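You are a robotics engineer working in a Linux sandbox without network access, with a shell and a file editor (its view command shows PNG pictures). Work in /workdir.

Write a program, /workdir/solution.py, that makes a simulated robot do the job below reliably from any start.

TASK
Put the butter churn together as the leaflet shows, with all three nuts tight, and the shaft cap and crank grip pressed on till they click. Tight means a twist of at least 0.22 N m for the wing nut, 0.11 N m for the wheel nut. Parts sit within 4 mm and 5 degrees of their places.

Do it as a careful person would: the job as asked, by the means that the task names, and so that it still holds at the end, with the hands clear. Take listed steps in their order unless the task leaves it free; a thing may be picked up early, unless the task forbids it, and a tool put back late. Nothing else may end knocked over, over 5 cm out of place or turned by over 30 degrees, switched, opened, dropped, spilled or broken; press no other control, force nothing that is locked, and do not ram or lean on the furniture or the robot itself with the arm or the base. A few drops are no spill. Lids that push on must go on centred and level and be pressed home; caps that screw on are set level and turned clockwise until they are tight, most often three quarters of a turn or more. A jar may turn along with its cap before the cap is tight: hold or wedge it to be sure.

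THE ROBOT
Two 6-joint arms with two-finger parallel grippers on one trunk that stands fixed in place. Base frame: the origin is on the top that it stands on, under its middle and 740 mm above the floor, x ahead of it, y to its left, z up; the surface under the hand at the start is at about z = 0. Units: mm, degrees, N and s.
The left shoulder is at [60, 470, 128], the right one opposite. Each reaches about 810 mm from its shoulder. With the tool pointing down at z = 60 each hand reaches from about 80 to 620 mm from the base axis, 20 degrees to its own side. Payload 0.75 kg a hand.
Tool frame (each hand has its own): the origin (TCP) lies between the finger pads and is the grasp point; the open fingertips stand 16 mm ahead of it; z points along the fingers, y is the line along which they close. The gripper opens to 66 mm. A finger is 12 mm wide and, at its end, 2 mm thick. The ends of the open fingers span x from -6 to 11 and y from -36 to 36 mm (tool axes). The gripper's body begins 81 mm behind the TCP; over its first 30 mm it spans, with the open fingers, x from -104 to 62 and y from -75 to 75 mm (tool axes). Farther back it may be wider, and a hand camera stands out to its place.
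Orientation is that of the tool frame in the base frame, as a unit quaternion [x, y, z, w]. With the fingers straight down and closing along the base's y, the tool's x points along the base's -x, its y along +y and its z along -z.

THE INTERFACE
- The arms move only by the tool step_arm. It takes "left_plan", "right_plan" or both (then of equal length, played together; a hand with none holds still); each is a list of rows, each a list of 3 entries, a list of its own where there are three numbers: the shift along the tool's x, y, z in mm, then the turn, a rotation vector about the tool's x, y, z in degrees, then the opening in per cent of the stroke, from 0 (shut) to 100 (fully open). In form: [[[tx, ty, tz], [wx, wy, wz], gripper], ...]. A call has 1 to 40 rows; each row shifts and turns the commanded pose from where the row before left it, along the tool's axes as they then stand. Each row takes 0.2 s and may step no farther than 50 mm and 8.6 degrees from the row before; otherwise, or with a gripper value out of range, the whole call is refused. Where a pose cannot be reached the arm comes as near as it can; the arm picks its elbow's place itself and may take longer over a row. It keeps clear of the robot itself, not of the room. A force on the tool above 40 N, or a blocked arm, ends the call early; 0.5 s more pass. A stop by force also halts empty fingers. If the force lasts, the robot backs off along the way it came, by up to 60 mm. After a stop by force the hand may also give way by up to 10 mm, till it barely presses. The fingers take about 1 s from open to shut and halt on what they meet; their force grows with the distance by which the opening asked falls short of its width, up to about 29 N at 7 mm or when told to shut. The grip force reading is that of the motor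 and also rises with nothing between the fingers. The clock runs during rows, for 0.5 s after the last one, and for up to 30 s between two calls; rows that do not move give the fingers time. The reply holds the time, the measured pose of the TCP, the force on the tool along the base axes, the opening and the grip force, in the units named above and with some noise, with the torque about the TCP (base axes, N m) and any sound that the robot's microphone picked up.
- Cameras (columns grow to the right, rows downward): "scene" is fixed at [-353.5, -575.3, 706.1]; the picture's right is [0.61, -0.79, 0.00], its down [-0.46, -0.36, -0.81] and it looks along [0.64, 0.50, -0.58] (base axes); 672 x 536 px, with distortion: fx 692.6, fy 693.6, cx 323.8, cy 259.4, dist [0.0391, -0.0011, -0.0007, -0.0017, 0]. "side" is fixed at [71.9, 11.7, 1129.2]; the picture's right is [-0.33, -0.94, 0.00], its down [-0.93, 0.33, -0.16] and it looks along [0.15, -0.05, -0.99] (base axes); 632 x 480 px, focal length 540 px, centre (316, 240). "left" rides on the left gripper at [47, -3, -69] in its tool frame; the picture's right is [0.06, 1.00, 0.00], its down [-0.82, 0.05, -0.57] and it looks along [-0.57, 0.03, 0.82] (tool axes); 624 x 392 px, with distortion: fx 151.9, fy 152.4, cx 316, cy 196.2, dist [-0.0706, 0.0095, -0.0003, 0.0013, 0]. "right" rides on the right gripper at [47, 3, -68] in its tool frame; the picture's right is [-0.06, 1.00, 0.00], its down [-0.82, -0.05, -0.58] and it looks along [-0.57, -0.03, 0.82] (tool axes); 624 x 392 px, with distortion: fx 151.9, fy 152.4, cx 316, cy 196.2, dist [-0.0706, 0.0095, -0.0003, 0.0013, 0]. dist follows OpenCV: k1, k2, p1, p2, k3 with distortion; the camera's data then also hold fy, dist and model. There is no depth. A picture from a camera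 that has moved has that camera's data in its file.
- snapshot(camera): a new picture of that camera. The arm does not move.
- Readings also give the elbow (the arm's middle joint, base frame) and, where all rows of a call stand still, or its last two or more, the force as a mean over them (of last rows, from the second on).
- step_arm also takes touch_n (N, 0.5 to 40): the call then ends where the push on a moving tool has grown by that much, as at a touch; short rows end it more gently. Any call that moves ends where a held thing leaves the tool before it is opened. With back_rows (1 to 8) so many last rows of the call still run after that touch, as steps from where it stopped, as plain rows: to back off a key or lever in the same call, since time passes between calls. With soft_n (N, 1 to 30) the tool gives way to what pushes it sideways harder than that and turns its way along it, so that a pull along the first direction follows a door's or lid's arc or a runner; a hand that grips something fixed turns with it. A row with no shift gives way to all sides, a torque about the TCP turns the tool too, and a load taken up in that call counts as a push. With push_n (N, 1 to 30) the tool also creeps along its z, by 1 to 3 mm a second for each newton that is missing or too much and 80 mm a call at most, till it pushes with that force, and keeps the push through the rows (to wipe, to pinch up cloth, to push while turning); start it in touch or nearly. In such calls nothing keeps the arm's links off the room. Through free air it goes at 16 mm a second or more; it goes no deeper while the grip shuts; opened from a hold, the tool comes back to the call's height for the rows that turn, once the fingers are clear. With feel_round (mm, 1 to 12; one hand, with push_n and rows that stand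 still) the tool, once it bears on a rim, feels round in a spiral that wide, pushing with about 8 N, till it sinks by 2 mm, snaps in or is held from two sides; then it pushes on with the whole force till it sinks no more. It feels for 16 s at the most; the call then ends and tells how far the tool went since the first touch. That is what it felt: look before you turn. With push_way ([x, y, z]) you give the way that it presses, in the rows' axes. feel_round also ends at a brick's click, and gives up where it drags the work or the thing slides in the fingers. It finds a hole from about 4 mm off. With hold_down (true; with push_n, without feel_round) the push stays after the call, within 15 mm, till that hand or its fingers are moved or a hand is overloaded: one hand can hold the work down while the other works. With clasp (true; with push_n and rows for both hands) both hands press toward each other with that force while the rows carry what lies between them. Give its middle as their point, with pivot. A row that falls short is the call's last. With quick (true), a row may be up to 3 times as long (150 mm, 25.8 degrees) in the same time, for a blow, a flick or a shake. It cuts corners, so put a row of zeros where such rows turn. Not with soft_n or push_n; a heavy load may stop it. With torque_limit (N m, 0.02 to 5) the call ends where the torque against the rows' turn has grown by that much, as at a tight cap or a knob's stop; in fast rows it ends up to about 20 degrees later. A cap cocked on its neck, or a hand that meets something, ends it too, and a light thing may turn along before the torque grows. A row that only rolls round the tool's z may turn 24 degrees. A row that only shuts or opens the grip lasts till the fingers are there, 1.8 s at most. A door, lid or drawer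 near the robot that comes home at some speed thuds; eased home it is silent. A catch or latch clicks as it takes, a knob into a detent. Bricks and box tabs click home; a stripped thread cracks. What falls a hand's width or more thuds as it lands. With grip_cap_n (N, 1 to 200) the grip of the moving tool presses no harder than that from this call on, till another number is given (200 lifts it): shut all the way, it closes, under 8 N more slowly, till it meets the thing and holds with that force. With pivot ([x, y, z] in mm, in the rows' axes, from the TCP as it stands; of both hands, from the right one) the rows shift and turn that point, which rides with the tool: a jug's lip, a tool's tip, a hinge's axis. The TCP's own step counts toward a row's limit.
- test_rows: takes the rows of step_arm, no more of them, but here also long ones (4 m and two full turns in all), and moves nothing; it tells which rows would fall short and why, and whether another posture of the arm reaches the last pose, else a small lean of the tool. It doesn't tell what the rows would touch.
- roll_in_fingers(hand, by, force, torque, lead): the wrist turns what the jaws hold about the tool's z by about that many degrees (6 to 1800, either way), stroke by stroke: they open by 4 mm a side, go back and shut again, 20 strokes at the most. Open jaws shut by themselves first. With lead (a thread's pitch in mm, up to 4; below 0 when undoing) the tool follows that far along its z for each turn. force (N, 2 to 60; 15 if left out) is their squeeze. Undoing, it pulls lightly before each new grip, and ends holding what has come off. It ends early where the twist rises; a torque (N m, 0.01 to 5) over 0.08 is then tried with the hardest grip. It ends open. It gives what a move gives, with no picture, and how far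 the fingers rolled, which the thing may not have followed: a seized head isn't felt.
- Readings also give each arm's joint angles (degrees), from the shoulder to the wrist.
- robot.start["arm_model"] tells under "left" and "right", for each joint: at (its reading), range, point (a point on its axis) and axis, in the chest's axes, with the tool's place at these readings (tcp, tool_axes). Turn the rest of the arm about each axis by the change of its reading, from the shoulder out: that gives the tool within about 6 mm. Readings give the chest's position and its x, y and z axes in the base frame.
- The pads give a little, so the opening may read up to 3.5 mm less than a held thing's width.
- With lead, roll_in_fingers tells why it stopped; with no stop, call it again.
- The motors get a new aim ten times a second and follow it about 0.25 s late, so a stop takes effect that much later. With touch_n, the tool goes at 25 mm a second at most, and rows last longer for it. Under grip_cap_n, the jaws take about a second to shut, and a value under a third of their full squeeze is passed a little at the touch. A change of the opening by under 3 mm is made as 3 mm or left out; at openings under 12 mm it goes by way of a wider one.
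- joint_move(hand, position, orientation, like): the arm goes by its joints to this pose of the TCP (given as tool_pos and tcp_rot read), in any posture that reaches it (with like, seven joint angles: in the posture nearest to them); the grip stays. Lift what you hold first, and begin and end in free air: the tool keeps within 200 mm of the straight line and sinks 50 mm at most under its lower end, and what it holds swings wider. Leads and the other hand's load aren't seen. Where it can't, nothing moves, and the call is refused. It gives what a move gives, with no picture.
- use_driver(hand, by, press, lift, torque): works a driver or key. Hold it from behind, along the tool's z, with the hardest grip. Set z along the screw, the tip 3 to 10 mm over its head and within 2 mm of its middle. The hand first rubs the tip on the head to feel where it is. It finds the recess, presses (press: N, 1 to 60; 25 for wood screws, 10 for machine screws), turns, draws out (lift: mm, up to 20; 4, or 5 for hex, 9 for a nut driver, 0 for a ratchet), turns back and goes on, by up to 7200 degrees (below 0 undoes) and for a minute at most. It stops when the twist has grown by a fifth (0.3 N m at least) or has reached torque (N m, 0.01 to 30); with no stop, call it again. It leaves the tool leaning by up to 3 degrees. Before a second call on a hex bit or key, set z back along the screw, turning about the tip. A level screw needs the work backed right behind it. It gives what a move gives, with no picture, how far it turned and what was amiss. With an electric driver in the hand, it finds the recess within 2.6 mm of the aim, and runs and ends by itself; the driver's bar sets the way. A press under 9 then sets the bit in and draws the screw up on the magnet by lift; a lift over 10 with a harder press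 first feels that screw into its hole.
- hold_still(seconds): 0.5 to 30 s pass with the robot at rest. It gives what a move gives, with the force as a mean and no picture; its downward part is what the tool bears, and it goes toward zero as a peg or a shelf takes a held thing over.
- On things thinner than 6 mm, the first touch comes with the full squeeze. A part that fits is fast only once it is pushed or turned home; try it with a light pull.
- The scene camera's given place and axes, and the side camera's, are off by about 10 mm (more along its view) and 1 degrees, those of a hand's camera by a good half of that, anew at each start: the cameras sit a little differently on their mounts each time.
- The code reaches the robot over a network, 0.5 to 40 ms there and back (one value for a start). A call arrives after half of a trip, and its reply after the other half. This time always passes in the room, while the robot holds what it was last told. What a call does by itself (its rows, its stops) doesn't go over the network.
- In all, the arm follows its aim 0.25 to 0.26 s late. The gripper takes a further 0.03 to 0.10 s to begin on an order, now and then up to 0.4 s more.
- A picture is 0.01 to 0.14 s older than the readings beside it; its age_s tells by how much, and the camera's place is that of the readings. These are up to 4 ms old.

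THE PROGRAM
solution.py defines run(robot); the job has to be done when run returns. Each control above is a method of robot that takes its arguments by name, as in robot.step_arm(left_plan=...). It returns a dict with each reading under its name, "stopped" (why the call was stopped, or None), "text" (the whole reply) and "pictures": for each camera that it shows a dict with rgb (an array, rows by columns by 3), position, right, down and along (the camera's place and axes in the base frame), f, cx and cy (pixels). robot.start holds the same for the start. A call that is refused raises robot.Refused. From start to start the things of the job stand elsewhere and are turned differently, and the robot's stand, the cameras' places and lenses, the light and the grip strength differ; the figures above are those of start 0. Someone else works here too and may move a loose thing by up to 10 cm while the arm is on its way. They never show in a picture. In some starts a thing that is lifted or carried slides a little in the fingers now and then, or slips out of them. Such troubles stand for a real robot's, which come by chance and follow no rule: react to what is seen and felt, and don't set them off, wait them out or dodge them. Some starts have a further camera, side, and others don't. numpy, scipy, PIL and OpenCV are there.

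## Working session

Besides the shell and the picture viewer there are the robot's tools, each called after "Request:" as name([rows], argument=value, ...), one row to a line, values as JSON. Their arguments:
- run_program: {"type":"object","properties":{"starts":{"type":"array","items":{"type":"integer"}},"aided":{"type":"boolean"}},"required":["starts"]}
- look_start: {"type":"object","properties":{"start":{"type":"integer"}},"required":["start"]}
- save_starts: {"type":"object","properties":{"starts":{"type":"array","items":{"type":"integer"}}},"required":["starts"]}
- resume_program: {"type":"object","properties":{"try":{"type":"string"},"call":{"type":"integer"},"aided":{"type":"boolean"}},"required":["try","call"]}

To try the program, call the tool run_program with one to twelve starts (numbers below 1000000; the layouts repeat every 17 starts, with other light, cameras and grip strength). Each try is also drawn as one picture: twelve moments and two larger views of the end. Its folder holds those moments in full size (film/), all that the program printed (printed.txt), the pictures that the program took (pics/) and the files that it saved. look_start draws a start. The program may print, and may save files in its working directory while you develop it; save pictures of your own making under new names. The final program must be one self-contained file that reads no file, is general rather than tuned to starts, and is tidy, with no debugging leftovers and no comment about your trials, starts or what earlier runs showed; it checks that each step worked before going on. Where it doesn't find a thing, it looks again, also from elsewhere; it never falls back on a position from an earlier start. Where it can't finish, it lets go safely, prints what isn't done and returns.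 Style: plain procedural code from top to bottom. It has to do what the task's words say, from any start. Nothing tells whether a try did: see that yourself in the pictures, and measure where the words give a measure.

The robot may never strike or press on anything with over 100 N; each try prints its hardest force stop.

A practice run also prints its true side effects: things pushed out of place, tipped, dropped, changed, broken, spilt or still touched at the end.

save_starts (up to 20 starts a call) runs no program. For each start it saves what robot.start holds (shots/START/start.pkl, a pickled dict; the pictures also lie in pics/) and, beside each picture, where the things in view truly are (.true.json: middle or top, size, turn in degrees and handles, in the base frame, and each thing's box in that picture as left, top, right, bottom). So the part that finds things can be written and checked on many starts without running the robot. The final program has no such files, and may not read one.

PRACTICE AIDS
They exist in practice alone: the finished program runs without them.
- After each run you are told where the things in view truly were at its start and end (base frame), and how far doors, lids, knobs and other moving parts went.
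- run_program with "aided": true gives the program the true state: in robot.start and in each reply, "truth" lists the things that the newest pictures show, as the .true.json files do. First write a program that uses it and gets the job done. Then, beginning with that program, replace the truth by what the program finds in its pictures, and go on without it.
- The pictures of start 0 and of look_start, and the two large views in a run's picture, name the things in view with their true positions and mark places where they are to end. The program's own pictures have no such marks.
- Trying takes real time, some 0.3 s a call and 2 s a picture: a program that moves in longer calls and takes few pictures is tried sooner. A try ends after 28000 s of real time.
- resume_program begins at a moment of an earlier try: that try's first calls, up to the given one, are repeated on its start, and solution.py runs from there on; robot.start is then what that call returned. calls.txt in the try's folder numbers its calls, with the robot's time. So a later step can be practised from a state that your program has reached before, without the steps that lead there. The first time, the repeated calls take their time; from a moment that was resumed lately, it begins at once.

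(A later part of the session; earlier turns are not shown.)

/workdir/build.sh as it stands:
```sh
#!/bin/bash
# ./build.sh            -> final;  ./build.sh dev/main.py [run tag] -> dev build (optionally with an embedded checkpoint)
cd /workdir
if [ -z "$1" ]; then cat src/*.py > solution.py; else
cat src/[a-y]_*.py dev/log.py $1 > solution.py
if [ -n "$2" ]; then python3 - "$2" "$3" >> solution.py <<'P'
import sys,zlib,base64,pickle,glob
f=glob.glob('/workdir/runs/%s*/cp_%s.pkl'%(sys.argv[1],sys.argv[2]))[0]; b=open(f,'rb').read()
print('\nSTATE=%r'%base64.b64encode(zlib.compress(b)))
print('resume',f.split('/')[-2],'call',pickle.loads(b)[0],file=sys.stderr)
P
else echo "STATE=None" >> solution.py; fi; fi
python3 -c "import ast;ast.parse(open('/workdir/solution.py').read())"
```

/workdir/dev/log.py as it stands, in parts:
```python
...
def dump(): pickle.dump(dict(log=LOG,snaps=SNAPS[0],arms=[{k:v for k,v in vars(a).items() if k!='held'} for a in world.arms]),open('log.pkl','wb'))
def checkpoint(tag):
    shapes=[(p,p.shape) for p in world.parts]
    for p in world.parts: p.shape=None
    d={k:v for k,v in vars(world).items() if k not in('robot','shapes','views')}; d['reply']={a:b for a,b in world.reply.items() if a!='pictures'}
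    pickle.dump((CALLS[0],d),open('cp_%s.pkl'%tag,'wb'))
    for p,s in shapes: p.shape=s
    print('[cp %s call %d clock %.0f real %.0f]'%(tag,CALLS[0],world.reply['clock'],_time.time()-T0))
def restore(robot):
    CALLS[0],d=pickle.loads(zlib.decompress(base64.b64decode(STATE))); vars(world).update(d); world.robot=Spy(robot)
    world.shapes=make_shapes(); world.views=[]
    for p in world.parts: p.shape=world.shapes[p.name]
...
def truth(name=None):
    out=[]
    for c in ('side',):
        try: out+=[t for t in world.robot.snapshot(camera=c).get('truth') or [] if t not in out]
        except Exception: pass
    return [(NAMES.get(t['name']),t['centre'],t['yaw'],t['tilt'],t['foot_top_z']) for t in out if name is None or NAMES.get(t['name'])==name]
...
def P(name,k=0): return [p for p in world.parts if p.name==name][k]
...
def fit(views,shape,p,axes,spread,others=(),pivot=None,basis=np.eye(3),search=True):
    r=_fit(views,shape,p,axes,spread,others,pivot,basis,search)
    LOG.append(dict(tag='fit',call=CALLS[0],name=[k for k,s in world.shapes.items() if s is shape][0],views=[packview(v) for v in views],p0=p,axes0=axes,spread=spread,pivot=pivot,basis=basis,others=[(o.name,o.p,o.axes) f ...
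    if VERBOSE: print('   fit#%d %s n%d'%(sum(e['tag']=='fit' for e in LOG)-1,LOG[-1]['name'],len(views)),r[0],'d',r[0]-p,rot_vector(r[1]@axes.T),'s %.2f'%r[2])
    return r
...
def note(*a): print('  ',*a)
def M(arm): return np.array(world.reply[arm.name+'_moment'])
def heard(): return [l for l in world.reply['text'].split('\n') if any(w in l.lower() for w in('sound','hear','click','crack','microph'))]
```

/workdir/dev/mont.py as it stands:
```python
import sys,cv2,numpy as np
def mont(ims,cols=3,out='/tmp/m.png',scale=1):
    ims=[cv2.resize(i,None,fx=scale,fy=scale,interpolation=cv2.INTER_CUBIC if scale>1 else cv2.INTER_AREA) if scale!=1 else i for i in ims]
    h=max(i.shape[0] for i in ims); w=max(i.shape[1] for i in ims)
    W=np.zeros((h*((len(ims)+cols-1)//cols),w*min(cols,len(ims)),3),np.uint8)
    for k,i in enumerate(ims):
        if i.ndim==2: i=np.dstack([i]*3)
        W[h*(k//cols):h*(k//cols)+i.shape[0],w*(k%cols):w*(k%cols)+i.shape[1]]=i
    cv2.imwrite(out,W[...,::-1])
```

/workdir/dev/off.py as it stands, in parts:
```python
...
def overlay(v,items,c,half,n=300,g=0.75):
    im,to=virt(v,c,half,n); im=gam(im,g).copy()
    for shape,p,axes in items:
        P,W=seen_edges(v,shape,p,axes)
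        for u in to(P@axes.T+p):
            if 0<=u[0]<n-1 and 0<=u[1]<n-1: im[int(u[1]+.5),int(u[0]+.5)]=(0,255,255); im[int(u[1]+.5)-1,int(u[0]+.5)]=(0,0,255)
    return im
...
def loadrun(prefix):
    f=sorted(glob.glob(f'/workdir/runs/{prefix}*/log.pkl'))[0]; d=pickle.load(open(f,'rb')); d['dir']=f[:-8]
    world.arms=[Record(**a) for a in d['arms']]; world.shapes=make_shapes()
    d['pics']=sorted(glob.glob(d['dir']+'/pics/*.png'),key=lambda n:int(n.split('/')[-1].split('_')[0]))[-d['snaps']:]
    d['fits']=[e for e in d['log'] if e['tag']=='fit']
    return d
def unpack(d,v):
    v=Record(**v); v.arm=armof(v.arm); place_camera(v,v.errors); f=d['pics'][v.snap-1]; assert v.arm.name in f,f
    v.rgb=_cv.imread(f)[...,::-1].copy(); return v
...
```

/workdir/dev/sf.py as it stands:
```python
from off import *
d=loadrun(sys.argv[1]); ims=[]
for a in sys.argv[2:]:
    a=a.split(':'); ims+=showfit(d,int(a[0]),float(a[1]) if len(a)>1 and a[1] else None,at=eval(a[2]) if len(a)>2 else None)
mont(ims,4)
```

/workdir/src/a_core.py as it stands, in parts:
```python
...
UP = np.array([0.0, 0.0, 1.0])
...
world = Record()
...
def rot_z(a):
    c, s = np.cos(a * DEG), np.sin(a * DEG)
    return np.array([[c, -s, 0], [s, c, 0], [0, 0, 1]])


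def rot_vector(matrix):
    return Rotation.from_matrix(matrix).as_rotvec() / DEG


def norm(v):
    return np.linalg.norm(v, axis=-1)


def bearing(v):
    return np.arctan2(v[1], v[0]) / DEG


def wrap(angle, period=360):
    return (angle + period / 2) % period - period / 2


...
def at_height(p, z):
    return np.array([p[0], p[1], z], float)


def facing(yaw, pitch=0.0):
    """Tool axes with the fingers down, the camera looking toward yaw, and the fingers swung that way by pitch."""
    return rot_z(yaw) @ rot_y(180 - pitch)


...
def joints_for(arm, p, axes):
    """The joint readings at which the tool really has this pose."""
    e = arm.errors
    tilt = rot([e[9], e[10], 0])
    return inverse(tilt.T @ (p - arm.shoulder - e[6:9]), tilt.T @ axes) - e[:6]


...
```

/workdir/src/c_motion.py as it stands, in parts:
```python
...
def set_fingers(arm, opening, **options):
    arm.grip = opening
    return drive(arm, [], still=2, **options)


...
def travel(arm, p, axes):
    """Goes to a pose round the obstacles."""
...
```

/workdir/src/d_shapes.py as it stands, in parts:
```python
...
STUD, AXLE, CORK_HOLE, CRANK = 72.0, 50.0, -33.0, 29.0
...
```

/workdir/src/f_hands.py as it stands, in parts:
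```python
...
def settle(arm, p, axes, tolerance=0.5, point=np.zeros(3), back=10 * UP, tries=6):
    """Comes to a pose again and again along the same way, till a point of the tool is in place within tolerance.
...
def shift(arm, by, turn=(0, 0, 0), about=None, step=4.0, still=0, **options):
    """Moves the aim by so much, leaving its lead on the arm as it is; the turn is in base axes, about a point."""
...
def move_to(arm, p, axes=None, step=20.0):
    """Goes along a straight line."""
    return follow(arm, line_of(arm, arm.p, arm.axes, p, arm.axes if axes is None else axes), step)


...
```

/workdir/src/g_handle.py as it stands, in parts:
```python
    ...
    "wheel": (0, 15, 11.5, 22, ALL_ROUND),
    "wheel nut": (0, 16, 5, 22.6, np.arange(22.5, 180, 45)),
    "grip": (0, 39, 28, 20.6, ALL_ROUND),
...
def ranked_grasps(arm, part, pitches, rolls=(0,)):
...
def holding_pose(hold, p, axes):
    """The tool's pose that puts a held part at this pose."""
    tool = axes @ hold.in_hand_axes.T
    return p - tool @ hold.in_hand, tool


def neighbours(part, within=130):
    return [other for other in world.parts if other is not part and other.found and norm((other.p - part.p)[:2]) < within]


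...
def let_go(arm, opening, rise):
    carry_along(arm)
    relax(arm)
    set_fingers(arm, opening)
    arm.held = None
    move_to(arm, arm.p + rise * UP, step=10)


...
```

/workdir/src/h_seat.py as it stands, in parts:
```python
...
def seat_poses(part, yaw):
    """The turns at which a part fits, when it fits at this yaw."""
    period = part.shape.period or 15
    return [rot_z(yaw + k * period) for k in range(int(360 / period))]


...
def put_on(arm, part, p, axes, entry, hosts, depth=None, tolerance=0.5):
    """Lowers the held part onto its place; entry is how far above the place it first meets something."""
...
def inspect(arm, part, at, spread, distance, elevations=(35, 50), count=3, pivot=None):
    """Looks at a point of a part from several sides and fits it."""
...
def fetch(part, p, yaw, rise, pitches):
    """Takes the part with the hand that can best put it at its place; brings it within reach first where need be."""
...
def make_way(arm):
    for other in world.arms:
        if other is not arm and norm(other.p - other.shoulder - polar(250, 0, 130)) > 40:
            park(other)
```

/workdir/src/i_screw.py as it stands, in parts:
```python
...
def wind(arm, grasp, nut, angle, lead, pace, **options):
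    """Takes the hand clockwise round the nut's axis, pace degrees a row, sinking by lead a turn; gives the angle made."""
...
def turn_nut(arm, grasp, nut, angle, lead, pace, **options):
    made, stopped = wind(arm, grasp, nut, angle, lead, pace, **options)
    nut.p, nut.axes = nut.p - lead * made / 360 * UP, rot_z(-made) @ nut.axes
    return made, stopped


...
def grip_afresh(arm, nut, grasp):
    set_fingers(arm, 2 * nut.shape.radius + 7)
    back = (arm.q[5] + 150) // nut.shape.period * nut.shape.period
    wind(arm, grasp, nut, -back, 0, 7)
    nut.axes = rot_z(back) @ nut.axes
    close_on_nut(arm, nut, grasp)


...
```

Request:
resume_program(try="028_start9", call=864, aided=true)

```text
start 9: the program ran to its end; ended at 1426 s after 76 calls; force stops 0; side effects: none; picture: runs/029_start9/film.png
truly, at the start (base frame, mm): churn base middle [330.0, 13.0, 74.0], turned -93.0 degrees; churn jar middle [329.0, 239.0, 56.0], turned -6.0 degrees; churn shaft middle [450.0, 180.0, 83.0], turned -90.0 degrees; churn paddle middle [545.0, 288.0, 15.0], turned -66.0 degrees; churn paddle middle [499.0, 448.0, 15.0], turned 19.0 degrees; seal ring middle [338.0, 422.0, 7.0], turned 133.0 degrees; churn lid middle [302.0, -211.0, 28.0], turned -90.0 degrees; small pinion middle [418.0, -346.0, 8.0], turned 45.0 degrees; spacer bush middle [430.0, -228.0, 6.0], turned 157.0 degrees; crank wheel middle [609.0, -457.0, 14.0], turned 40.0 degrees; cork stopper middle [221.0, 174.0, 13.0], turned 16.0 degrees; wing nut middle [448.0, -28.0, 8.0], turned 122.0 degrees; wing nut middle [511.0, -425.0, 8.0], turned 8.0 degrees; shaft cap middle [200.0, 292.0, 8.0], turned -69.0 degrees; wheel nut middle [593.0, -309.0, 11.0], turned -77.0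 degrees; crank grip middle [130.0, -68.0, 10.0], turned 177.0 degrees
truly, at the end (base frame, mm): churn base middle [313.0, 63.0, 74.0], turned -77.0 degrees; churn jar middle [313.0, 62.0, 66.0], turned -59.0 degrees; churn paddle middle [313.0, 62.0, 62.0], turned 93.0 degrees; churn paddle middle [313.0, 63.0, 92.0], turned -87.0 degrees; seal ring middle [314.0, 61.0, 118.0], turned 92.0 degrees; churn lid middle [317.0, 65.0, 152.0], turned -77.0 degrees; small pinion middle [314.0, 64.0, 159.0], turned -176.0 degrees; spacer bush middle [430.0, -228.0, 6.0], turned 157.0 degrees; crank wheel middle [609.0, -457.0, 14.0], turned 40.0 degrees; cork stopper middle [282.0, 56.0, 140.0], turned -151.0 degrees; wing nut middle [297.0, 134.0, 149.0], turned -178.0 degrees; wing nut middle [329.0, -7.0, 149.0], turned -83.0 degrees; shaft cap middle [314.0, 64.0, 175.0], turned -75.0 degrees; wheel nut middle [593.0, -309.0, 11.0], turned -77.0 degrees; crank grip middle [130.0, -68.0, 10.0], turned 177.0 degrees; leaflet middle [618.0, -58.0, 133.0], turned -88.0 degrees
0.04] [-0.25 -0.12 -0.01] s 0.48
[cp pinion_up call 883 clock 1347 real 174]
   fit#4 pinion n1 [314.37  64.2  185.71] d [-0.07 -0.16 -0.19] [ 0.22  0.02 -0.13] s 0.55
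   gauge [ 0.12  0.11 -0.2 ] miss [-0.17 -0.32 -0.93] part [-0.05 -0.21 26.07] [('pinion', [315.0, 65.0, 187.0], -179.0, 1, [178.0, 195.0])]
   entered [ 0.46  0.48 14.97] 22 [2.6 5.4 5. ]
   down [ 0.56  0.96 14.79] [ 0.2 -1.1 14.3] [('pinion', [315.0, 66.0, 176.0], -180.0, 0, [168.0, 184.0])]
   [('pinion', [315.0, 66.0, 176.0], -180.0, 0, [168.0, 184.0])] [('shaft', [314.0, 63.0, 96.0], -87.0, 1, [17.0, 175.0])]
[cp pinion_down call 895 clock 1364 real 186]
   [('pinion', [314.0, 63.0, 159.0], -175.0, 0, [151.0, 167.0])] [('shaft', [314.0, 63.0, 96.0], -87.0, 1, [17.0, 175.0])]
[cp pinion call 900 clock 1370 real 190]
   fetch cap left 0
   fit#5 cap n1 [201.26 292.53   0.  ] d [1.26 0.53 0.  ] [0. 0. 0.] s 0.74
   at grasp [-1.25 -0.65 -0.25]
   fit#6 cap n2 [201.61 292.61   0.  ] d [0.35 0.08 0.  ] [0. 0. 0.] s 0.72
   opening 14.7 33.0
   fit#7 cap n1 [201.65 289.72  32.97] d [-0.51  0.33 -0.08] [-1.23 -0.84 -0.  ] s 0.53
   fit#8 cap n1 [202.   289.37  33.  ] d [-0.16 -0.02 -0.05] [-4.06 -3.81 -0.03] s 0.58
   fit#9 cap n1 [314.55  62.98 181.99] d [-0.19  0.26  0.08] [ 0.65  0.34 -0.  ] s 0.63
   gauge [ 0.25 -0.01 -0.04] miss [-0.25 -0.01  1.57] part [ 0.01 -0.02 12.57] [('cap', [314.0, 63.0, 189.0], -75.0, 5, [180.0, 197.0])]
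   entered [-0.15  0.19  0.46] 6 [ 6.  -6.9  6.5]
   down [-0.15  0.22  0.15] [ 5.4 -6.7  7.6] [('cap', [314.0, 63.0, 176.0], -75.0, 4, [168.0, 185.0])]
   [('cap', [314.0, 63.0, 176.0], -75.0, 4, [168.0, 185.0])] ning: 42.8
right_grip_force: 0.1
right_joint angles: [-2.7, -21.3, 0.0, 105.4, 4.0, 94.9, -3.2]
right_elbow: [7.2, -468.2, 429.0]
left joints allow a turn about the tool's z of: [160.0, -180.0]
chest position: [-0.1, -0.0, 128.0]
chest axes: [[1.0, 0.0, 0.0001], [0.0, 1.0, 0.0], [-0.0001, 0.0, 1.0]]
[cp cap_down call 923 clock 1405 real 210]
   [('cap', [314.0, 64.0, 177.0], -75.0, 1, [169.0, 184.0])]
[cp cap_on call 927 clock 1409 real 214]
   press 5 [-0.08  0.98  0.56] [0.4 0.6 5.3] []
   press 10 [0.84 1.46 0.14] [ 0.4 -0.3  8.3] []
   press 15 [ 0.35  1.44 -0.69] [-2.8  3.2 10.5] ['heard: snap']
   press 20 [ 0.65  1.33 -0.75] [ 1.3 -3.4 19.5] []
   press 25 [ 0.57  1.41 -0.77] [-0.3  0.6 20.7] []
   press 30 [ 0.68  1.28 -0.88] [ 0.9 -2.8 29.3] []
   [('cap', [314.0, 64.0, 175.0], -75.0, 1, [168.0, 183.0])]
[cp cap call 940 clock 1426 real 233]
```

```bash
cd /workdir && cat runs/029_start9/printed.txt | head -20
cat > dev/m15.py <<'E'
PIT=(0,15,-15,30,-30)
def run(robot):
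  try:
    restore(robot); L,R=world.arms; rb=world.robot
    b=P("base"); d=P('lid'); s=P('shaft'); n=P('pinion'); n.p=at_height(n.p,151); n.axes=rot_z(bearing(n.axes[:,0])); c=P('cap'); c.p=at_height(c.p,168); c.axes=np.eye(3)
    sp=P('spacer'); seat=d.p+d.axes@[0,AXLE,14]
    arm,g,A=fetch(sp,seat,0,50,PIT); checkpoint('spacer_up')
    put_on(arm,sp,seat,A,41,[d],depth=-2,tolerance=.4); note(truth('spacer')); checkpoint('spacer_down')
    let_go(arm,g.opening,50); note(truth('spacer')); sp.p=seat; checkpoint('spacer')
    w=P('wheel'); seat=d.p+d.axes@[0,AXLE,26]
    V,sup=inspect(L,n,[0,0,8],[1,1,0,0,0,12],90,(45,55),2); note(bearing(n.axes[:,0]),sup,truth('pinion'))
    line=bearing(seat-n.p); ph=wrap(bearing(n.axes[:,0])+18-line,36)   # a pinion tooth is ph from the line of centres
    yaw=line+180-ph*10/32+90   # gap of the wheel faces it
    note(line,ph,yaw)
    w.shape.period=180
    arm,g,A=fetch(w,seat,yaw,45,PIT); checkpoint('wheel_up')
    put_on(arm,w,seat,A,29,[d],depth=-2,tolerance=.4); note(truth('wheel'),truth('pinion')); checkpoint('wheel_down')
    let_go(arm,g.opening,45); note(truth('wheel'),truth('pinion')); w.p=seat; checkpoint('wheel')
  finally: dump()
E
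./build.sh dev/m15.py 029 cap
```

```text
[('base', array([314.09,  63.08,   0.  ])), ('jar', array([315.11,  60.86,   9.55])), ('shaft', array([314.46,  61.48,  16.01])), ('holder', array([450., 180.,   0.])), ('paddle', array([314.2 ,  62.22,  46.  ])), ('paddle', array([314.2 ,  62.04,  76.  ])), ('seal', array([315.11,  60.86, 110.55])), ('lid', array([314.43,  63.72, 125.13])), ('pinion', array([ 418., -346.,    0.])), ('spacer', array([ 430., -228.,    0.])), ('wheel', array([ 609., -457.,    0.])), ('cork', array([282.21,  56.58, 128.13])), ('wing nut', array([298.13, 133.45, 137.93])), ('wing nut', array([328.8 ,  -6.66, 137.98])), ('cap', array([200., 292.,   0.])), ('wheel nut', array([ 593., -309.,    0.])), ('grip', array([106.09, -66.75,   8.33]))]
   fit#0 shaft n3 [314.46  61.75  16.01] d [-0.01  0.27  0.  ] [-0.67  0.23 -1.85] s 0.49
   -89.63508454939509 0.48759147575131134 [('shaft', [313.0, 63.0, 96.0], -87.0, 1, [17.0, 175.0])]
   [314.15  63.58 174.  ]
   fetch pinion right 30
   fit#1 pinion n1 [ 416.57 -346.55    0.  ] d [-1.43 -0.55  0.  ] [0.   0.   0.37] s 0.34
   at grasp [-0.23  1.22 -0.4 ]
   fit#2 pinion n2 [ 416.67 -346.59    0.  ] d [ 0.11 -0.04  0.  ] [0.   0.   0.26] s 0.38
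   opening 25.8 33.2
   fit#3 pinion n1 [ 418.78 -341.85   32.2 ] d [ 0.9   0.71 -0.04] [-0.25 -0.12 -0.01] s 0.48
[cp pinion_up call 883 clock 1347 real 174]
   fit#4 pinion n1 [314.37  64.2  185.71] d [-0.07 -0.16 -0.19] [ 0.22  0.02 -0.13] s 0.55
   gauge [ 0.12  0.11 -0.2 ] miss [-0.17 -0.32 -0.93] part [-0.05 -0.21 26.07] [('pinion', [315.0, 65.0, 187.0], -179.0, 1, [178.0, 195.0])]
   entered [ 0.46  0.48 14.97] 22 [2.6 5.4 5. ]
   down [ 0.56  0.96 14.79] [ 0.2 -1.1 14.3] [('pinion', [315.0, 66.0, 176.0], -180.0, 0, [168.0, 184.0])]
   [('pinion', [315.0, 66.0, 176.0], -180.0, 0, [168.0, 184.0])] [('shaft', [314.0, 63.0, 96.0], -87.0, 1, [17.0, 175.0])]
[cp pinion_down call 895 clock 1364 real 186]
   [('pinion', [314.0, 63.0, 159.0], -175.0, 0, [151.0, 167.0])] [('shaft', [314.0, 63.0, 96.0], -87.0, 1, [17.0, 175.0])]
[cp pinion call 900 clock 1370 real 190]
   fetch cap left 0resume 029_start9 call 940
```

Request:
resume_program(try="029_start9", call=940, aided=true)

```text
start 9: the program ran to its end; ended at 1529 s after 65 calls; force stops 0; side effects: none; picture: runs/030_start9/film.png
truly, at the start (base frame, mm): churn base middle [330.0, 13.0, 74.0], turned -93.0 degrees; churn jar middle [329.0, 239.0, 56.0], turned -6.0 degrees; churn shaft middle [450.0, 180.0, 83.0], turned -90.0 degrees; churn paddle middle [545.0, 288.0, 15.0], turned -66.0 degrees; churn paddle middle [499.0, 448.0, 15.0], turned 19.0 degrees; seal ring middle [338.0, 422.0, 7.0], turned 133.0 degrees; churn lid middle [302.0, -211.0, 28.0], turned -90.0 degrees; small pinion middle [418.0, -346.0, 8.0], turned 45.0 degrees; spacer bush middle [430.0, -228.0, 6.0], turned 157.0 degrees; crank wheel middle [609.0, -457.0, 14.0], turned 40.0 degrees;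 cork stopper middle [221.0, 174.0, 13.0], turned 16.0 degrees; wing nut middle [448.0, -28.0, 8.0], turned 122.0 degrees; wing nut middle [511.0, -425.0, 8.0], turned 8.0 degrees; shaft cap middle [200.0, 292.0, 8.0], turned -69.0 degrees; wheel nut middle [593.0, -309.0, 11.0], turned -77.0 degrees; crank grip middle [130.0, -68.0, 10.0], turned 177.0 degrees
truly, at the end (base frame, mm): churn base middle [313.0, 63.0, 74.0], turned -77.0 degrees; churn jar middle [313.0, 62.0, 66.0], turned -59.0 degrees; churn paddle middle [313.0, 62.0, 62.0], turned 93.0 degrees; churn paddle middle [313.0, 63.0, 92.0], turned -87.0 degrees; seal ring middle [314.0, 61.0, 118.0], turned 92.0 degrees; churn lid middle [317.0, 65.0, 152.0], turned -77.0 degrees; small pinion middle [315.0, 64.0, 159.0], turned -176.0 degrees; spacer bush middle [364.0, 75.0, 145.0], turned -156.0 degrees; crank wheel middle [364.0, 75.0, 170.0], turned 101.0 degrees; cork stopper middle [282.0, 56.0, 140.0], turned -151.0 degrees; wing nut middle [297.0, 134.0, 149.0], turned -178.0 degrees; wing nut middle [329.0, -7.0, 149.0], turned -83.0 degrees; shaft cap middle [315.0, 64.0, 175.0], turned -75.0 degrees; wheel nut middle [593.0, -309.0, 11.0], turned -77.0 degrees; crank grip middle [130.0, -68.0, 10.0], turned 177.0 degrees; leaflet middle [619.0, -64.0, 133.0], turned -87.0 degrees
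   fetch spacer right 30
   fit#0 spacer n1 [ 428.57 -228.69    0.  ] d [-1.43 -0.69  0.  ] [0. 0. 0.] s 0.76
   at grasp [0.1  1.09 0.2 ]
   fit#1 spacer n2 [ 428.56 -228.74    0.  ] d [-0.01 -0.05  0.  ] [0. 0. 0.] s 0.74
   opening 17.0 32.6
   fit#2 spacer n1 [ 431.55 -226.16   33.38] d [-0.53  0.72 -0.05] [-0.11 -0.12 -0.1 ] s 0.66
[cp spacer_up call 952 clock 1446 real 70]
   fit#3 spacer n1 [365.44  75.76 191.13] d [-0.17  0.03 -0.05] [0.21 0.12 0.07] s 0.87
   gauge [-0.08  0.41  0.03] miss [-0.96  0.18  0.3 ] part [-1.04  0.59 46.3 ] [('spacer', [363.0, 76.0, 191.0], -154.0, 0, [185.0, 197.0])]
   entered [ 0.63  0.66 31.29] 41 [ 9.7 15.4  3.9]
   down [ 0.52 -0.45  1.05] [ 6.8 10.5  2.3] [('spacer', [364.0, 75.0, 146.0], -154.0, 0, [140.0, 152.0])]
   [('spacer', [364.0, 75.0, 146.0], -154.0, 0, [140.0, 152.0])]
[cp spacer_down call 967 clock 1472 real 88]
   [('spacer', [364.0, 75.0, 145.0], -156.0, 0, [139.0, 151.0])]
[cp spacer call 971 clock 1477 real 91]
   fit#4 pinion n0 [314.15  63.58 151.  ] d [0. 0. 0.] [0. 0. 0.] s 0.00
   -179.62466511936967 0.0 [('pinion', [314.0, 64.0, 159.0], -176.0, 0, [151.0, 167.0])]
   12.574045170647892 5.801289709982427 280.7611421362784
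   fetch wheel right 30
   fit#5 wheel n1 [ 606.99 -457.68    0.  ] d [-2.01 -0.68  0.  ] [0.   0.   0.11] s 0.45
   at grasp [-0.22 -0.32  0.19]
   fit#6 wheel n2 [ 606.98 -457.8     0.  ] d [-0.01 -0.12  0.  ] [0.   0.   0.03] s 0.46
   opening 20.4 33.2
   fit#7 wheel n1 [ 607.41 -451.83   26.57] d [-0.06  1.09 -0.03] [-0.2   0.2  -0.18] s 0.40
[cp wheel_up call 984 clock 1495 real 99]
   fit#8 wheel n1 [363.27  75.61 191.78] d [0.01 0.06 0.01] [-0.06  0.11  0.24] s 0.37
   fit#9 wheel n1 [363.36  75.77 191.63] d [ 0.1   0.22 -0.13] [-0.    0.14  0.26] s 0.37
   gauge [-0.2   0.82 -0.1 ] miss [ 0.93 -0.53 -0.3 ] part [ 0.72  0.29 33.7 ] [('wheel', [365.0, 75.0, 198.0], 101.0, 0, [184.0, 212.0])]
   entered [ 0.72  0.15 19.5 ] 29 [ 5.9 10.8  4. ]
   down [ 0.94  1.21 19.07] [ 1.2  3.3 11.6] [('wheel', [365.0, 76.0, 183.0], 102.0, 1, [169.0, 198.0])]
   [('wheel', [365.0, 76.0, 183.0], 102.0, 1, [169.0, 198.0])] [('pinion', [314.0, 64.0, 159.0], -176.0, 0, [151.0, 167.0])]
[cp wheel_down call 1000 clock 1523 real 115]
   [('wheel', [364.0, 75.0, 170.0], 101.0, 6, [152.0, 188.0])] [('pinion', [315.0, 64.0, 159.0], -176.0, 4, [150.0, 169.0])]
[cp wheel call 1005 clock 1529 real 119]
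```

View /workdir/runs/030_start9/film.png

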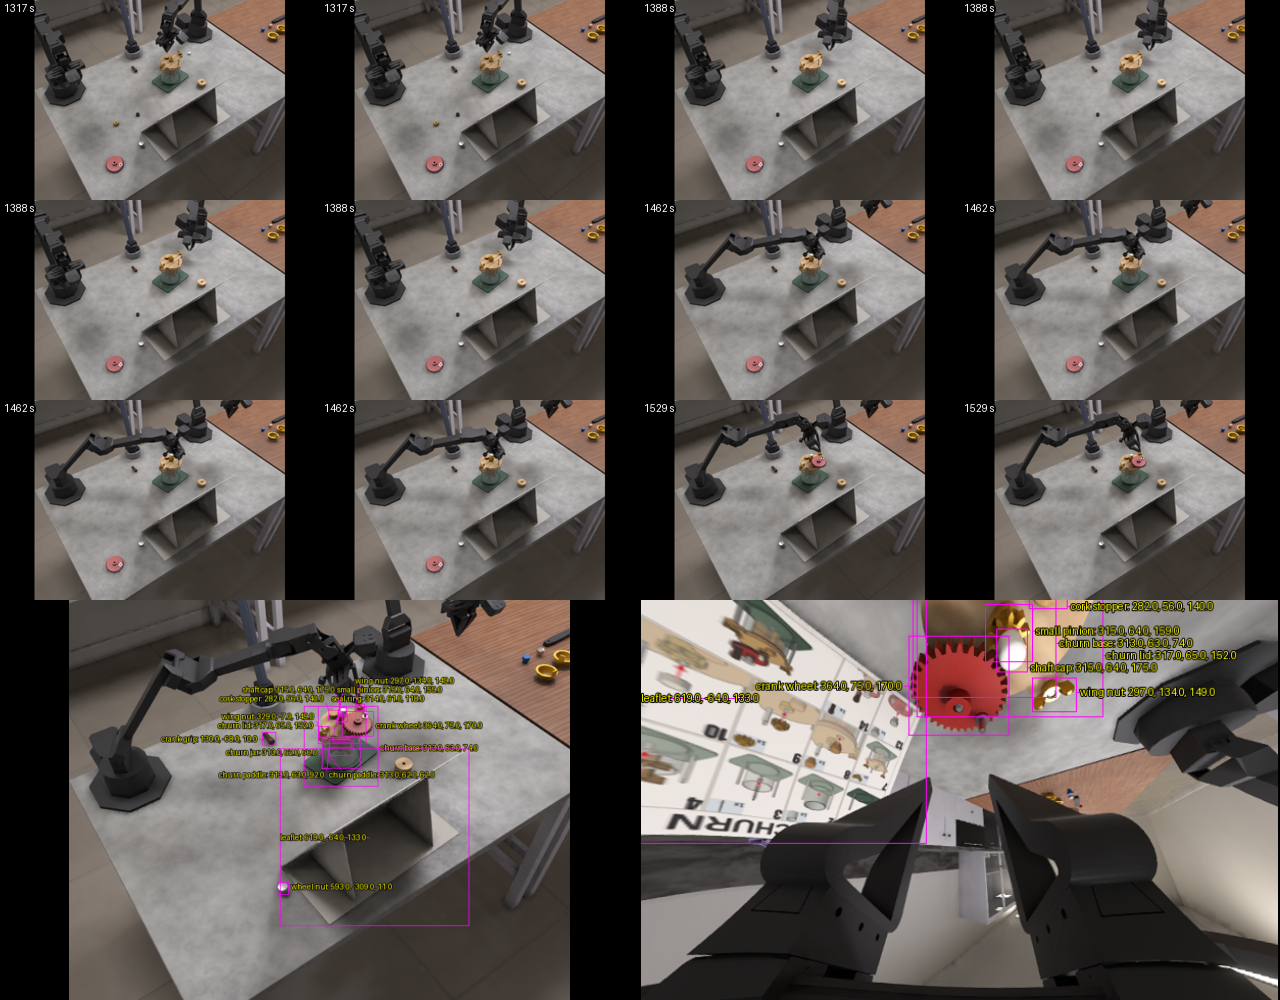

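```bash
cd /workdir/dev && python3 sf.py 030 8:55 9:55 5:50 6:50
```

```text
(no output)
```

View /tmp/m.png

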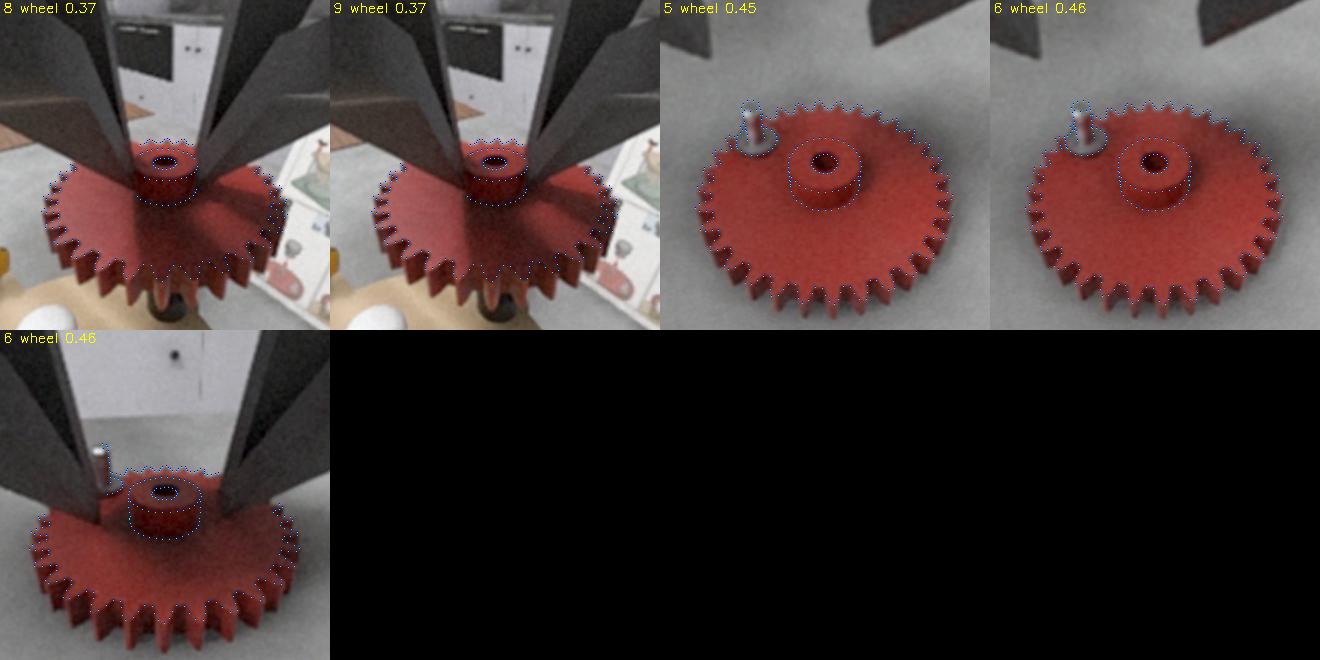

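```bash
cd /workdir && cat > dev/m16.py <<'E'
PIT=(0,15,-15,30,-30)
def run(robot):
  try:
    restore(robot); L,R=world.arms; rb=world.robot
    b=P("base"); d=P('lid'); s=P('shaft'); n=P('pinion'); w=P('wheel'); w.axes=rot_z(bearing(w.axes[:,0])); n.axes=rot_z(-176)
    make_way(L)
    V,sup=inspect(L,n,[0,0,8],[1,1,1,3,3,12],95,(45,55),3); note(bearing(n.axes[:,0]),sup,truth('pinion'))
    w.p,w.axes,sup=fit(V,w.shape,w.p+4*UP,w.axes,[1,1,4,5,5,3],neighbours(w)); note(w.p,w.axes[:,2],bearing(w.axes[:,0]),sup,truth('wheel'))
    checkpoint('seen')
    w0=Record(**vars(w)); w.axes=rot_z(bearing(w.axes[:,0]))
    g=ranked_grasps(L,w,(0,))[0]; set_fingers(L,34); travel(L,g.p+30*UP,g.axes); settle(L,g.p+15*UP,g.axes,.7); shift(L,-13*UP)
    for k in range(5):
        set_fingers(L,0); o=L.opening; wind(L,g,w,2.5,0,2); set_fingers(L,30); note(o,L.q[5],truth('wheel'),truth('pinion'))
    checkpoint('wig')
  finally: dump()
E
./build.sh dev/m16.py 030 wheel
```

```text
resume 030_start9 call 1005
```

Request:
resume_program(try="030_start9", call=1005, aided=true)

```text
start 9: the program ran to its end; ended at 1569 s after 39 calls; force stops 0; side effects: none; picture: runs/031_start9/film.png
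truly, at the start (base frame, mm): churn base middle [330.0, 13.0, 74.0], turned -93.0 degrees; churn jar middle [329.0, 239.0, 56.0], turned -6.0 degrees; churn shaft middle [450.0, 180.0, 83.0], turned -90.0 degrees; churn paddle middle [545.0, 288.0, 15.0], turned -66.0 degrees; churn paddle middle [499.0, 448.0, 15.0], turned 19.0 degrees; seal ring middle [338.0, 422.0, 7.0], turned 133.0 degrees; churn lid middle [302.0, -211.0, 28.0], turned -90.0 degrees; small pinion middle [418.0, -346.0, 8.0], turned 45.0 degrees; spacer bush middle [430.0, -228.0, 6.0], turned 157.0 degrees; crank wheel middle [609.0, -457.0, 14.0], turned 40.0 degrees; cork stopper middle [221.0, 174.0, 13.0], turned 16.0 degrees; wing nut middle [448.0, -28.0, 8.0], turned 122.0 degrees; wing nut middle [511.0, -425.0, 8.0], turned 8.0 degrees; shaft cap middle [200.0, 292.0, 8.0], turned -69.0 degrees; wheel nut middle [593.0, -309.0, 11.0], turned -77.0 degrees; crank grip middle [130.0, -68.0, 10.0], turned 177.0 degrees
truly, at the end (base frame, mm): churn base middle [313.0, 63.0, 74.0], turned -77.0 degrees; churn jar middle [313.0, 62.0, 66.0], turned -59.0 degrees; churn paddle middle [313.0, 62.0, 62.0], turned 95.0 degrees; churn paddle middle [313.0, 63.0, 92.0], turned -85.0 degrees; seal ring middle [314.0, 61.0, 118.0], turned 92.0 degrees; churn lid middle [317.0, 65.0, 152.0], turned -77.0 degrees; small pinion middle [314.0, 64.0, 159.0], turned -176.0 degrees; crank wheel middle [363.0, 75.0, 165.0], turned 98.0 degrees; cork stopper middle [282.0, 56.0, 140.0], turned -151.0 degrees; wing nut middle [297.0, 134.0, 149.0], turned -178.0 degrees; wing nut middle [329.0, -7.0, 149.0], turned -83.0 degrees; shaft cap middle [314.0, 64.0, 175.0], turned -73.0 degrees;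 wheel nut middle [593.0, -309.0, 11.0], turned -77.0 degrees; crank grip middle [130.0, -68.0, 10.0], turned 177.0 degrees; leaflet middle [619.0, -64.0, 133.0], turned -87.0 degrees
   fit#0 pinion n3 [314.76  64.15 151.73] d [0.61 0.57 0.73] [-0.67  2.82 -1.12] s 0.34
   -177.1369307384043 0.33542896481615553 [('pinion', [315.0, 64.0, 159.0], -176.0, 4, [150.0, 169.0])]
   fit#1 wheel n3 [363.72  74.59 156.86] d [0.48 0.06 1.73] [-1.36  6.04  0.02] s 0.51
   [363.72  74.59 156.86] [0.11 0.02 0.99] 101.13968503699017 0.5104938239839418 [('wheel', [364.0, 75.0, 170.0], 101.0, 6, [152.0, 188.0])]
[cp seen call 1014 clock 1541 real 55]
   19.9 3.293222665815801 [('wheel', [364.0, 75.0, 171.0], 104.0, 6, [153.0, 189.0])] [('pinion', [315.0, 64.0, 159.0], -175.0, 3, [151.0, 168.0])]
   19.3 5.357746158248592 [('wheel', [364.0, 75.0, 171.0], 105.0, 6, [153.0, 188.0])] [('pinion', [315.0, 64.0, 159.0], -176.0, 3, [151.0, 168.0])]
   19.3 8.130621199408345 [('wheel', [364.0, 75.0, 171.0], 103.0, 5, [153.0, 188.0])] [('pinion', [314.0, 64.0, 159.0], -176.0, 3, [151.0, 168.0])]
   19.3 10.261222227096141 [('wheel', [364.0, 75.0, 171.0], 101.0, 5, [153.0, 188.0])] [('pinion', [314.0, 64.0, 159.0], -176.0, 3, [151.0, 168.0])]
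   19.1 12.928679553996599 [('wheel', [363.0, 75.0, 165.0], 98.0, 0, [151.0, 178.0])] [('pinion', [314.0, 64.0, 159.0], -176.0, 0, [151.0, 167.0])]
[cp wig call 1044 clock 1569 real 80]
```

```bash
cd /workdir/dev && python3 - <<'E'
from off import *
d=loadrun('031'); e=d['fits'][0]; e1=d['fits'][1]; ims=[]
for v in e['views']:
    v=unpack(d,v)
    ims.append(overlay(v,[],np.array([326,66.5,161.]),24,420))
for v in e['views']:
    v=unpack(d,v)
    ims.append(overlay(v,[(world.shapes['pinion'],*e['out'][:2]),(world.shapes['wheel'],*e1['out'][:2])],np.array([326,66.5,161.]),24,420))
mont(ims,3)
E
```

```text
(no output)
```

View /tmp/m.png

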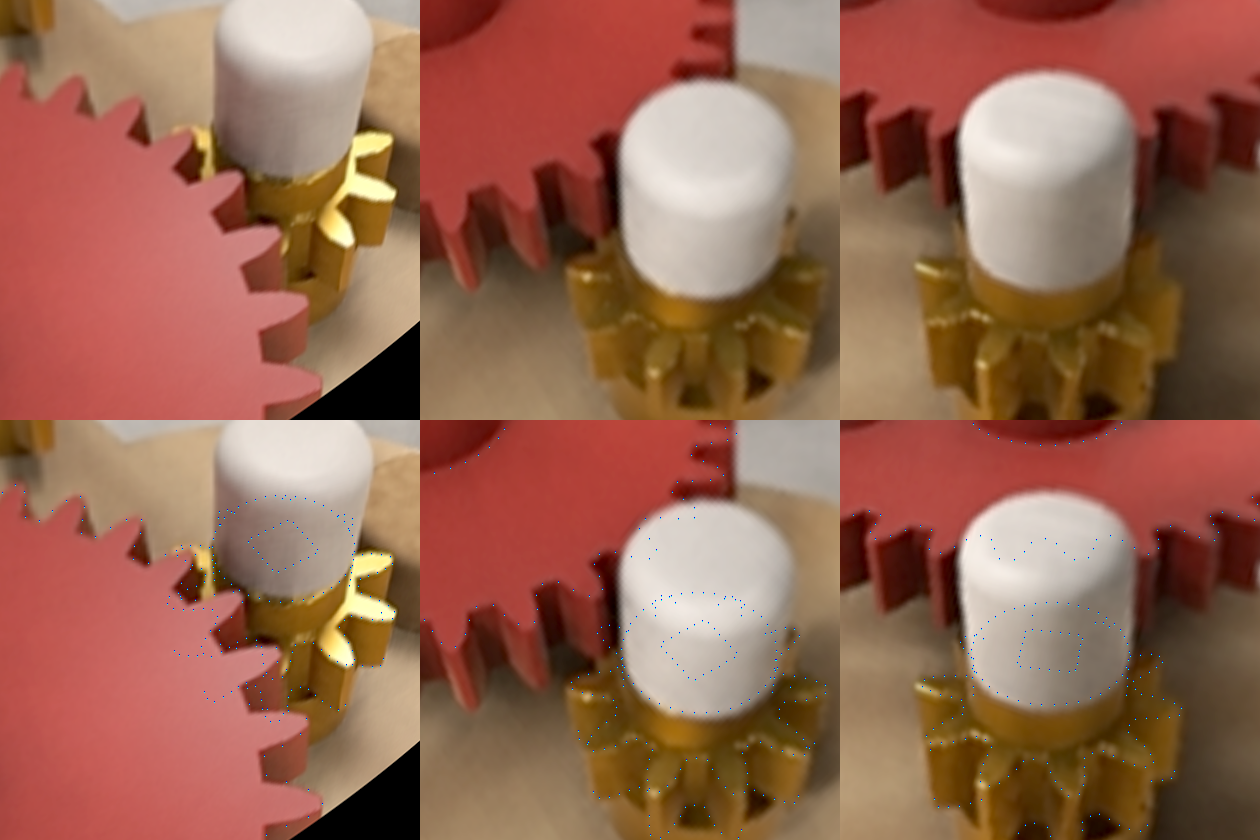

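```bash
cd /workdir
sed -i 's/"wheel nut": (0, 16, 5, 22.6/"wheel nut": (0, 16, 9, 22.6/' src/g_handle.py
cat > dev/m17.py <<'E'
PIT=(0,15,-15,30,-30)
def run(robot):
  try:
    restore(robot); L,R=world.arms; rb=world.robot
    b=P("base"); d=P('lid'); s=P('shaft'); w=P('wheel'); w.axes=rot_z(98); w.p=at_height(w.p,151)
    move_to(L,L.p+40*UP)
    n=P('wheel nut'); seat=d.p+d.axes@[0,AXLE,47]
    arm,g,A=fetch(n,seat,0,30,(0,)); checkpoint('wn_up'); note(n.in_hand,g.in_hand)
    put_on(arm,n,seat,A,8,[d,w],depth=3,tolerance=.4); checkpoint('wn_on'); arm.held=None
    n.p=at_height(seat,n.p[2]); n.axes=rot_z(bearing(n.axes[:,0])); total=0
    while total<2900:
        made,stopped=turn_nut(arm,g,n,150-arm.q[5],1.0,7,torque_limit=.12); total+=made
        note('%.0f'%total,stopped,M(arm),arm.opening,n.p,truth('wheel nut'))
        if stopped: break
        grip_afresh(arm,n,g)
    checkpoint('wn_snug')
    for k in range(14):
        if arm.q[5]>160: grip_afresh(arm,n,g)
        turn_nut(arm,g,n,3,1.0,3); note('%.1f %.2f'%(arm.q[5],(arm.aim-arm.q)[5]),M(arm),arm.opening,heard(),truth('wheel nut'))
    checkpoint('wn_tight')
  finally: dump()
VERBOSE=False
E
./build.sh dev/m17.py 031 wig
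```

```text
resume 031_start9 call 1044
```

Request:
resume_program(try="031_start9", call=1044, aided=true)

```text
start 9: the program crashed; ended at 1695 s after 67 calls; force stops 0; side effects: ch keeper is still touched; picture: runs/032_start9/film.png
truly, at the start (base frame, mm): churn base middle [330.0, 13.0, 74.0], turned -93.0 degrees; churn jar middle [329.0, 239.0, 56.0], turned -6.0 degrees; churn shaft middle [450.0, 180.0, 83.0], turned -90.0 degrees; churn paddle middle [545.0, 288.0, 15.0], turned -66.0 degrees; churn paddle middle [499.0, 448.0, 15.0], turned 19.0 degrees; seal ring middle [338.0, 422.0, 7.0], turned 133.0 degrees; churn lid middle [302.0, -211.0, 28.0], turned -90.0 degrees; small pinion middle [418.0, -346.0, 8.0], turned 45.0 degrees; spacer bush middle [430.0, -228.0, 6.0], turned 157.0 degrees; crank wheel middle [609.0, -457.0, 14.0], turned 40.0 degrees; cork stopper middle [221.0, 174.0, 13.0], turned 16.0 degrees; wing nut middle [448.0, -28.0, 8.0], turned 122.0 degrees; wing nut middle [511.0, -425.0, 8.0], turned 8.0 degrees; shaft cap middle [200.0, 292.0, 8.0], turned -69.0 degrees; wheel nut middle [593.0, -309.0, 11.0], turned -77.0 degrees; crank grip middle [130.0, -68.0, 10.0], turned 177.0 degrees
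truly, at the end (base frame, mm): churn base middle [313.0, 63.0, 74.0], turned -78.0 degrees; churn jar middle [313.0, 62.0, 66.0], turned -59.0 degrees; churn paddle middle [313.0, 62.0, 62.0], turned 95.0 degrees; churn paddle middle [313.0, 63.0, 92.0], turned -85.0 degrees; seal ring middle [314.0, 61.0, 118.0], turned 92.0 degrees; churn lid middle [318.0, 64.0, 152.0], turned -78.0 degrees; small pinion middle [314.0, 64.0, 159.0], turned -175.0 degrees; crank wheel middle [364.0, 74.0, 165.0], turned 98.0 degrees; cork stopper middle [282.0, 56.0, 140.0], turned -151.0 degrees; wing nut middle [298.0, 134.0, 149.0], turned -179.0 degrees; wing nut middle [329.0, -7.0, 149.0], turned -83.0 degrees; shaft cap middle [314.0, 64.0, 175.0], turned -74.0 degrees; wheel nut middle [363.0, 72.0, 204.0], turned -2.0 degrees; crank grip middle [130.0, -68.0, 10.0], turned 177.0 degrees; leaflet middle [631.0, -50.0, 133.0], turned -84.0 degrees
   shift wheel nut right 0 0 [180.  20.   0.]
   at grasp [ 0.9   1.42 -0.5 ]
   opening 22.3 33.2
   set down [2.27 2.07 0.36] [-1.2 -1.3  7.3]
   fetch wheel nut left 0
   at grasp [-0.12 -0.1  -0.64]
   opening 22.3 33.1
[cp wn_up call 1079 clock 1648 real 56]
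   [ 4.99 -0.28 24.76] [ 3.5  0.  25. ]
   gauge [ 0.08 -0.02  0.02] miss [0.5  0.02 0.6 ] part [ 0.58  0.   13.6 ] [('wheel nut', [364.0, 73.0, 196.0], -2.0, 1, [185.0, 207.0])]
   entered [0.98 0.83 6.09] 8 [ 5.6 -4.5  9. ]
   gauge [0.4  0.03 0.09] miss [ 0.01 -0.13 -0.05] part [ 0.41 -0.11 12.95] [('wheel nut', [363.0, 73.0, 195.0], -2.0, 1, [184.0, 206.0])]
   entered [1.54 0.62 7.05] 8 [ 5.9 -5.4 10. ]
   gauge [ 0.69 -0.21  0.11] miss [ 0.2  -0.16 -0.65] part [ 0.89 -0.37 12.35] [('wheel nut', [364.0, 73.0, 194.0], -2.0, 0, [183.0, 205.0])]
   entered [ 1.6  -0.18  8.01] 8 [ 6.  -5.5 10.7]
   gauge [ 0.74 -0.39  0.03] miss [-0.25 -0.27 -1.77] part [ 0.49 -0.66 11.23] [('wheel nut', [364.0, 72.0, 192.0], -2.0, 1, [181.0, 203.0])]
   entered [ 0.69 -0.89  9.87] 8 [ 5.  -5.  11.9]
Traceback (most recent call last):
  File "solution.py", line 1491, in run
    put_on(arm,n,seat,A,8,[d,w],depth=3,tolerance=.4); checkpoint('wn_on'); arm.held=None
    ~~~~~~^^^^^^^^^^^^^^^^^^^^^^^^^^^^^^^^^^^^^^^^^^^
  File "solution.py", line 1260, in put_on
    raise Trouble("the %s does not go on" % part.name)
<run_path>.Trouble: the wheel nut does not go on
```

```bash
cd /workdir && cat > dev/m17.py <<'E'
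PIT=(0,15,-15,30,-30)
def run(robot):
  try:
    restore(robot); L,R=world.arms; rb=world.robot; arm=L
    b=P("base"); d=P('lid'); s=P('shaft'); w=P('wheel')
    n=P('wheel nut'); seat=d.p+d.axes@[0,AXLE,47]
    g=Record(in_hand=np.array([3.5,0,25.]),in_hand_axes=min((facing(0).T@rot_z(22.5+45*k) for k in range(8)),key=lambda A:norm(rot_vector(A@n.in_hand_axes.T))))
    A=min(seat_poses(n,0),key=lambda A:abs(joints_for(L,*holding_pose(g,seat,A))[5]+120))
    put_on(arm,n,seat,A,12,[d,w],depth=3,tolerance=.4); checkpoint('wn_on'); arm.held=None
    n.p=at_height(seat,n.p[2]); n.axes=rot_z(bearing(n.axes[:,0])); total=0
    while total<2900:
        made,stopped=turn_nut(arm,g,n,150-arm.q[5],1.0,7,torque_limit=.12); total+=made
        note('%.0f'%total,stopped,M(arm),arm.opening,n.p,truth('wheel nut'))
        if stopped: break
        if total<400:
            p0=arm.p
            for k in range(4):
                shift(arm,3*UP); note('pull',arm.p-p0,arm.force)
            shift(arm,-9*UP); note('pull',arm.p-p0,arm.force,truth('wheel nut'))
        grip_afresh(arm,n,g)
    checkpoint('wn_snug')
    for k in range(14):
        if arm.q[5]>160: grip_afresh(arm,n,g)
        turn_nut(arm,g,n,3,1.0,3); note('%.1f %.2f'%(arm.q[5],(arm.aim-arm.q)[5]),M(arm),arm.opening,heard(),truth('wheel nut'))
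    checkpoint('wn_tight')
  finally: dump()
VERBOSE=False
E
./build.sh dev/m17.py 032 wn_up
```

```text
resume 032_start9 call 1079
```

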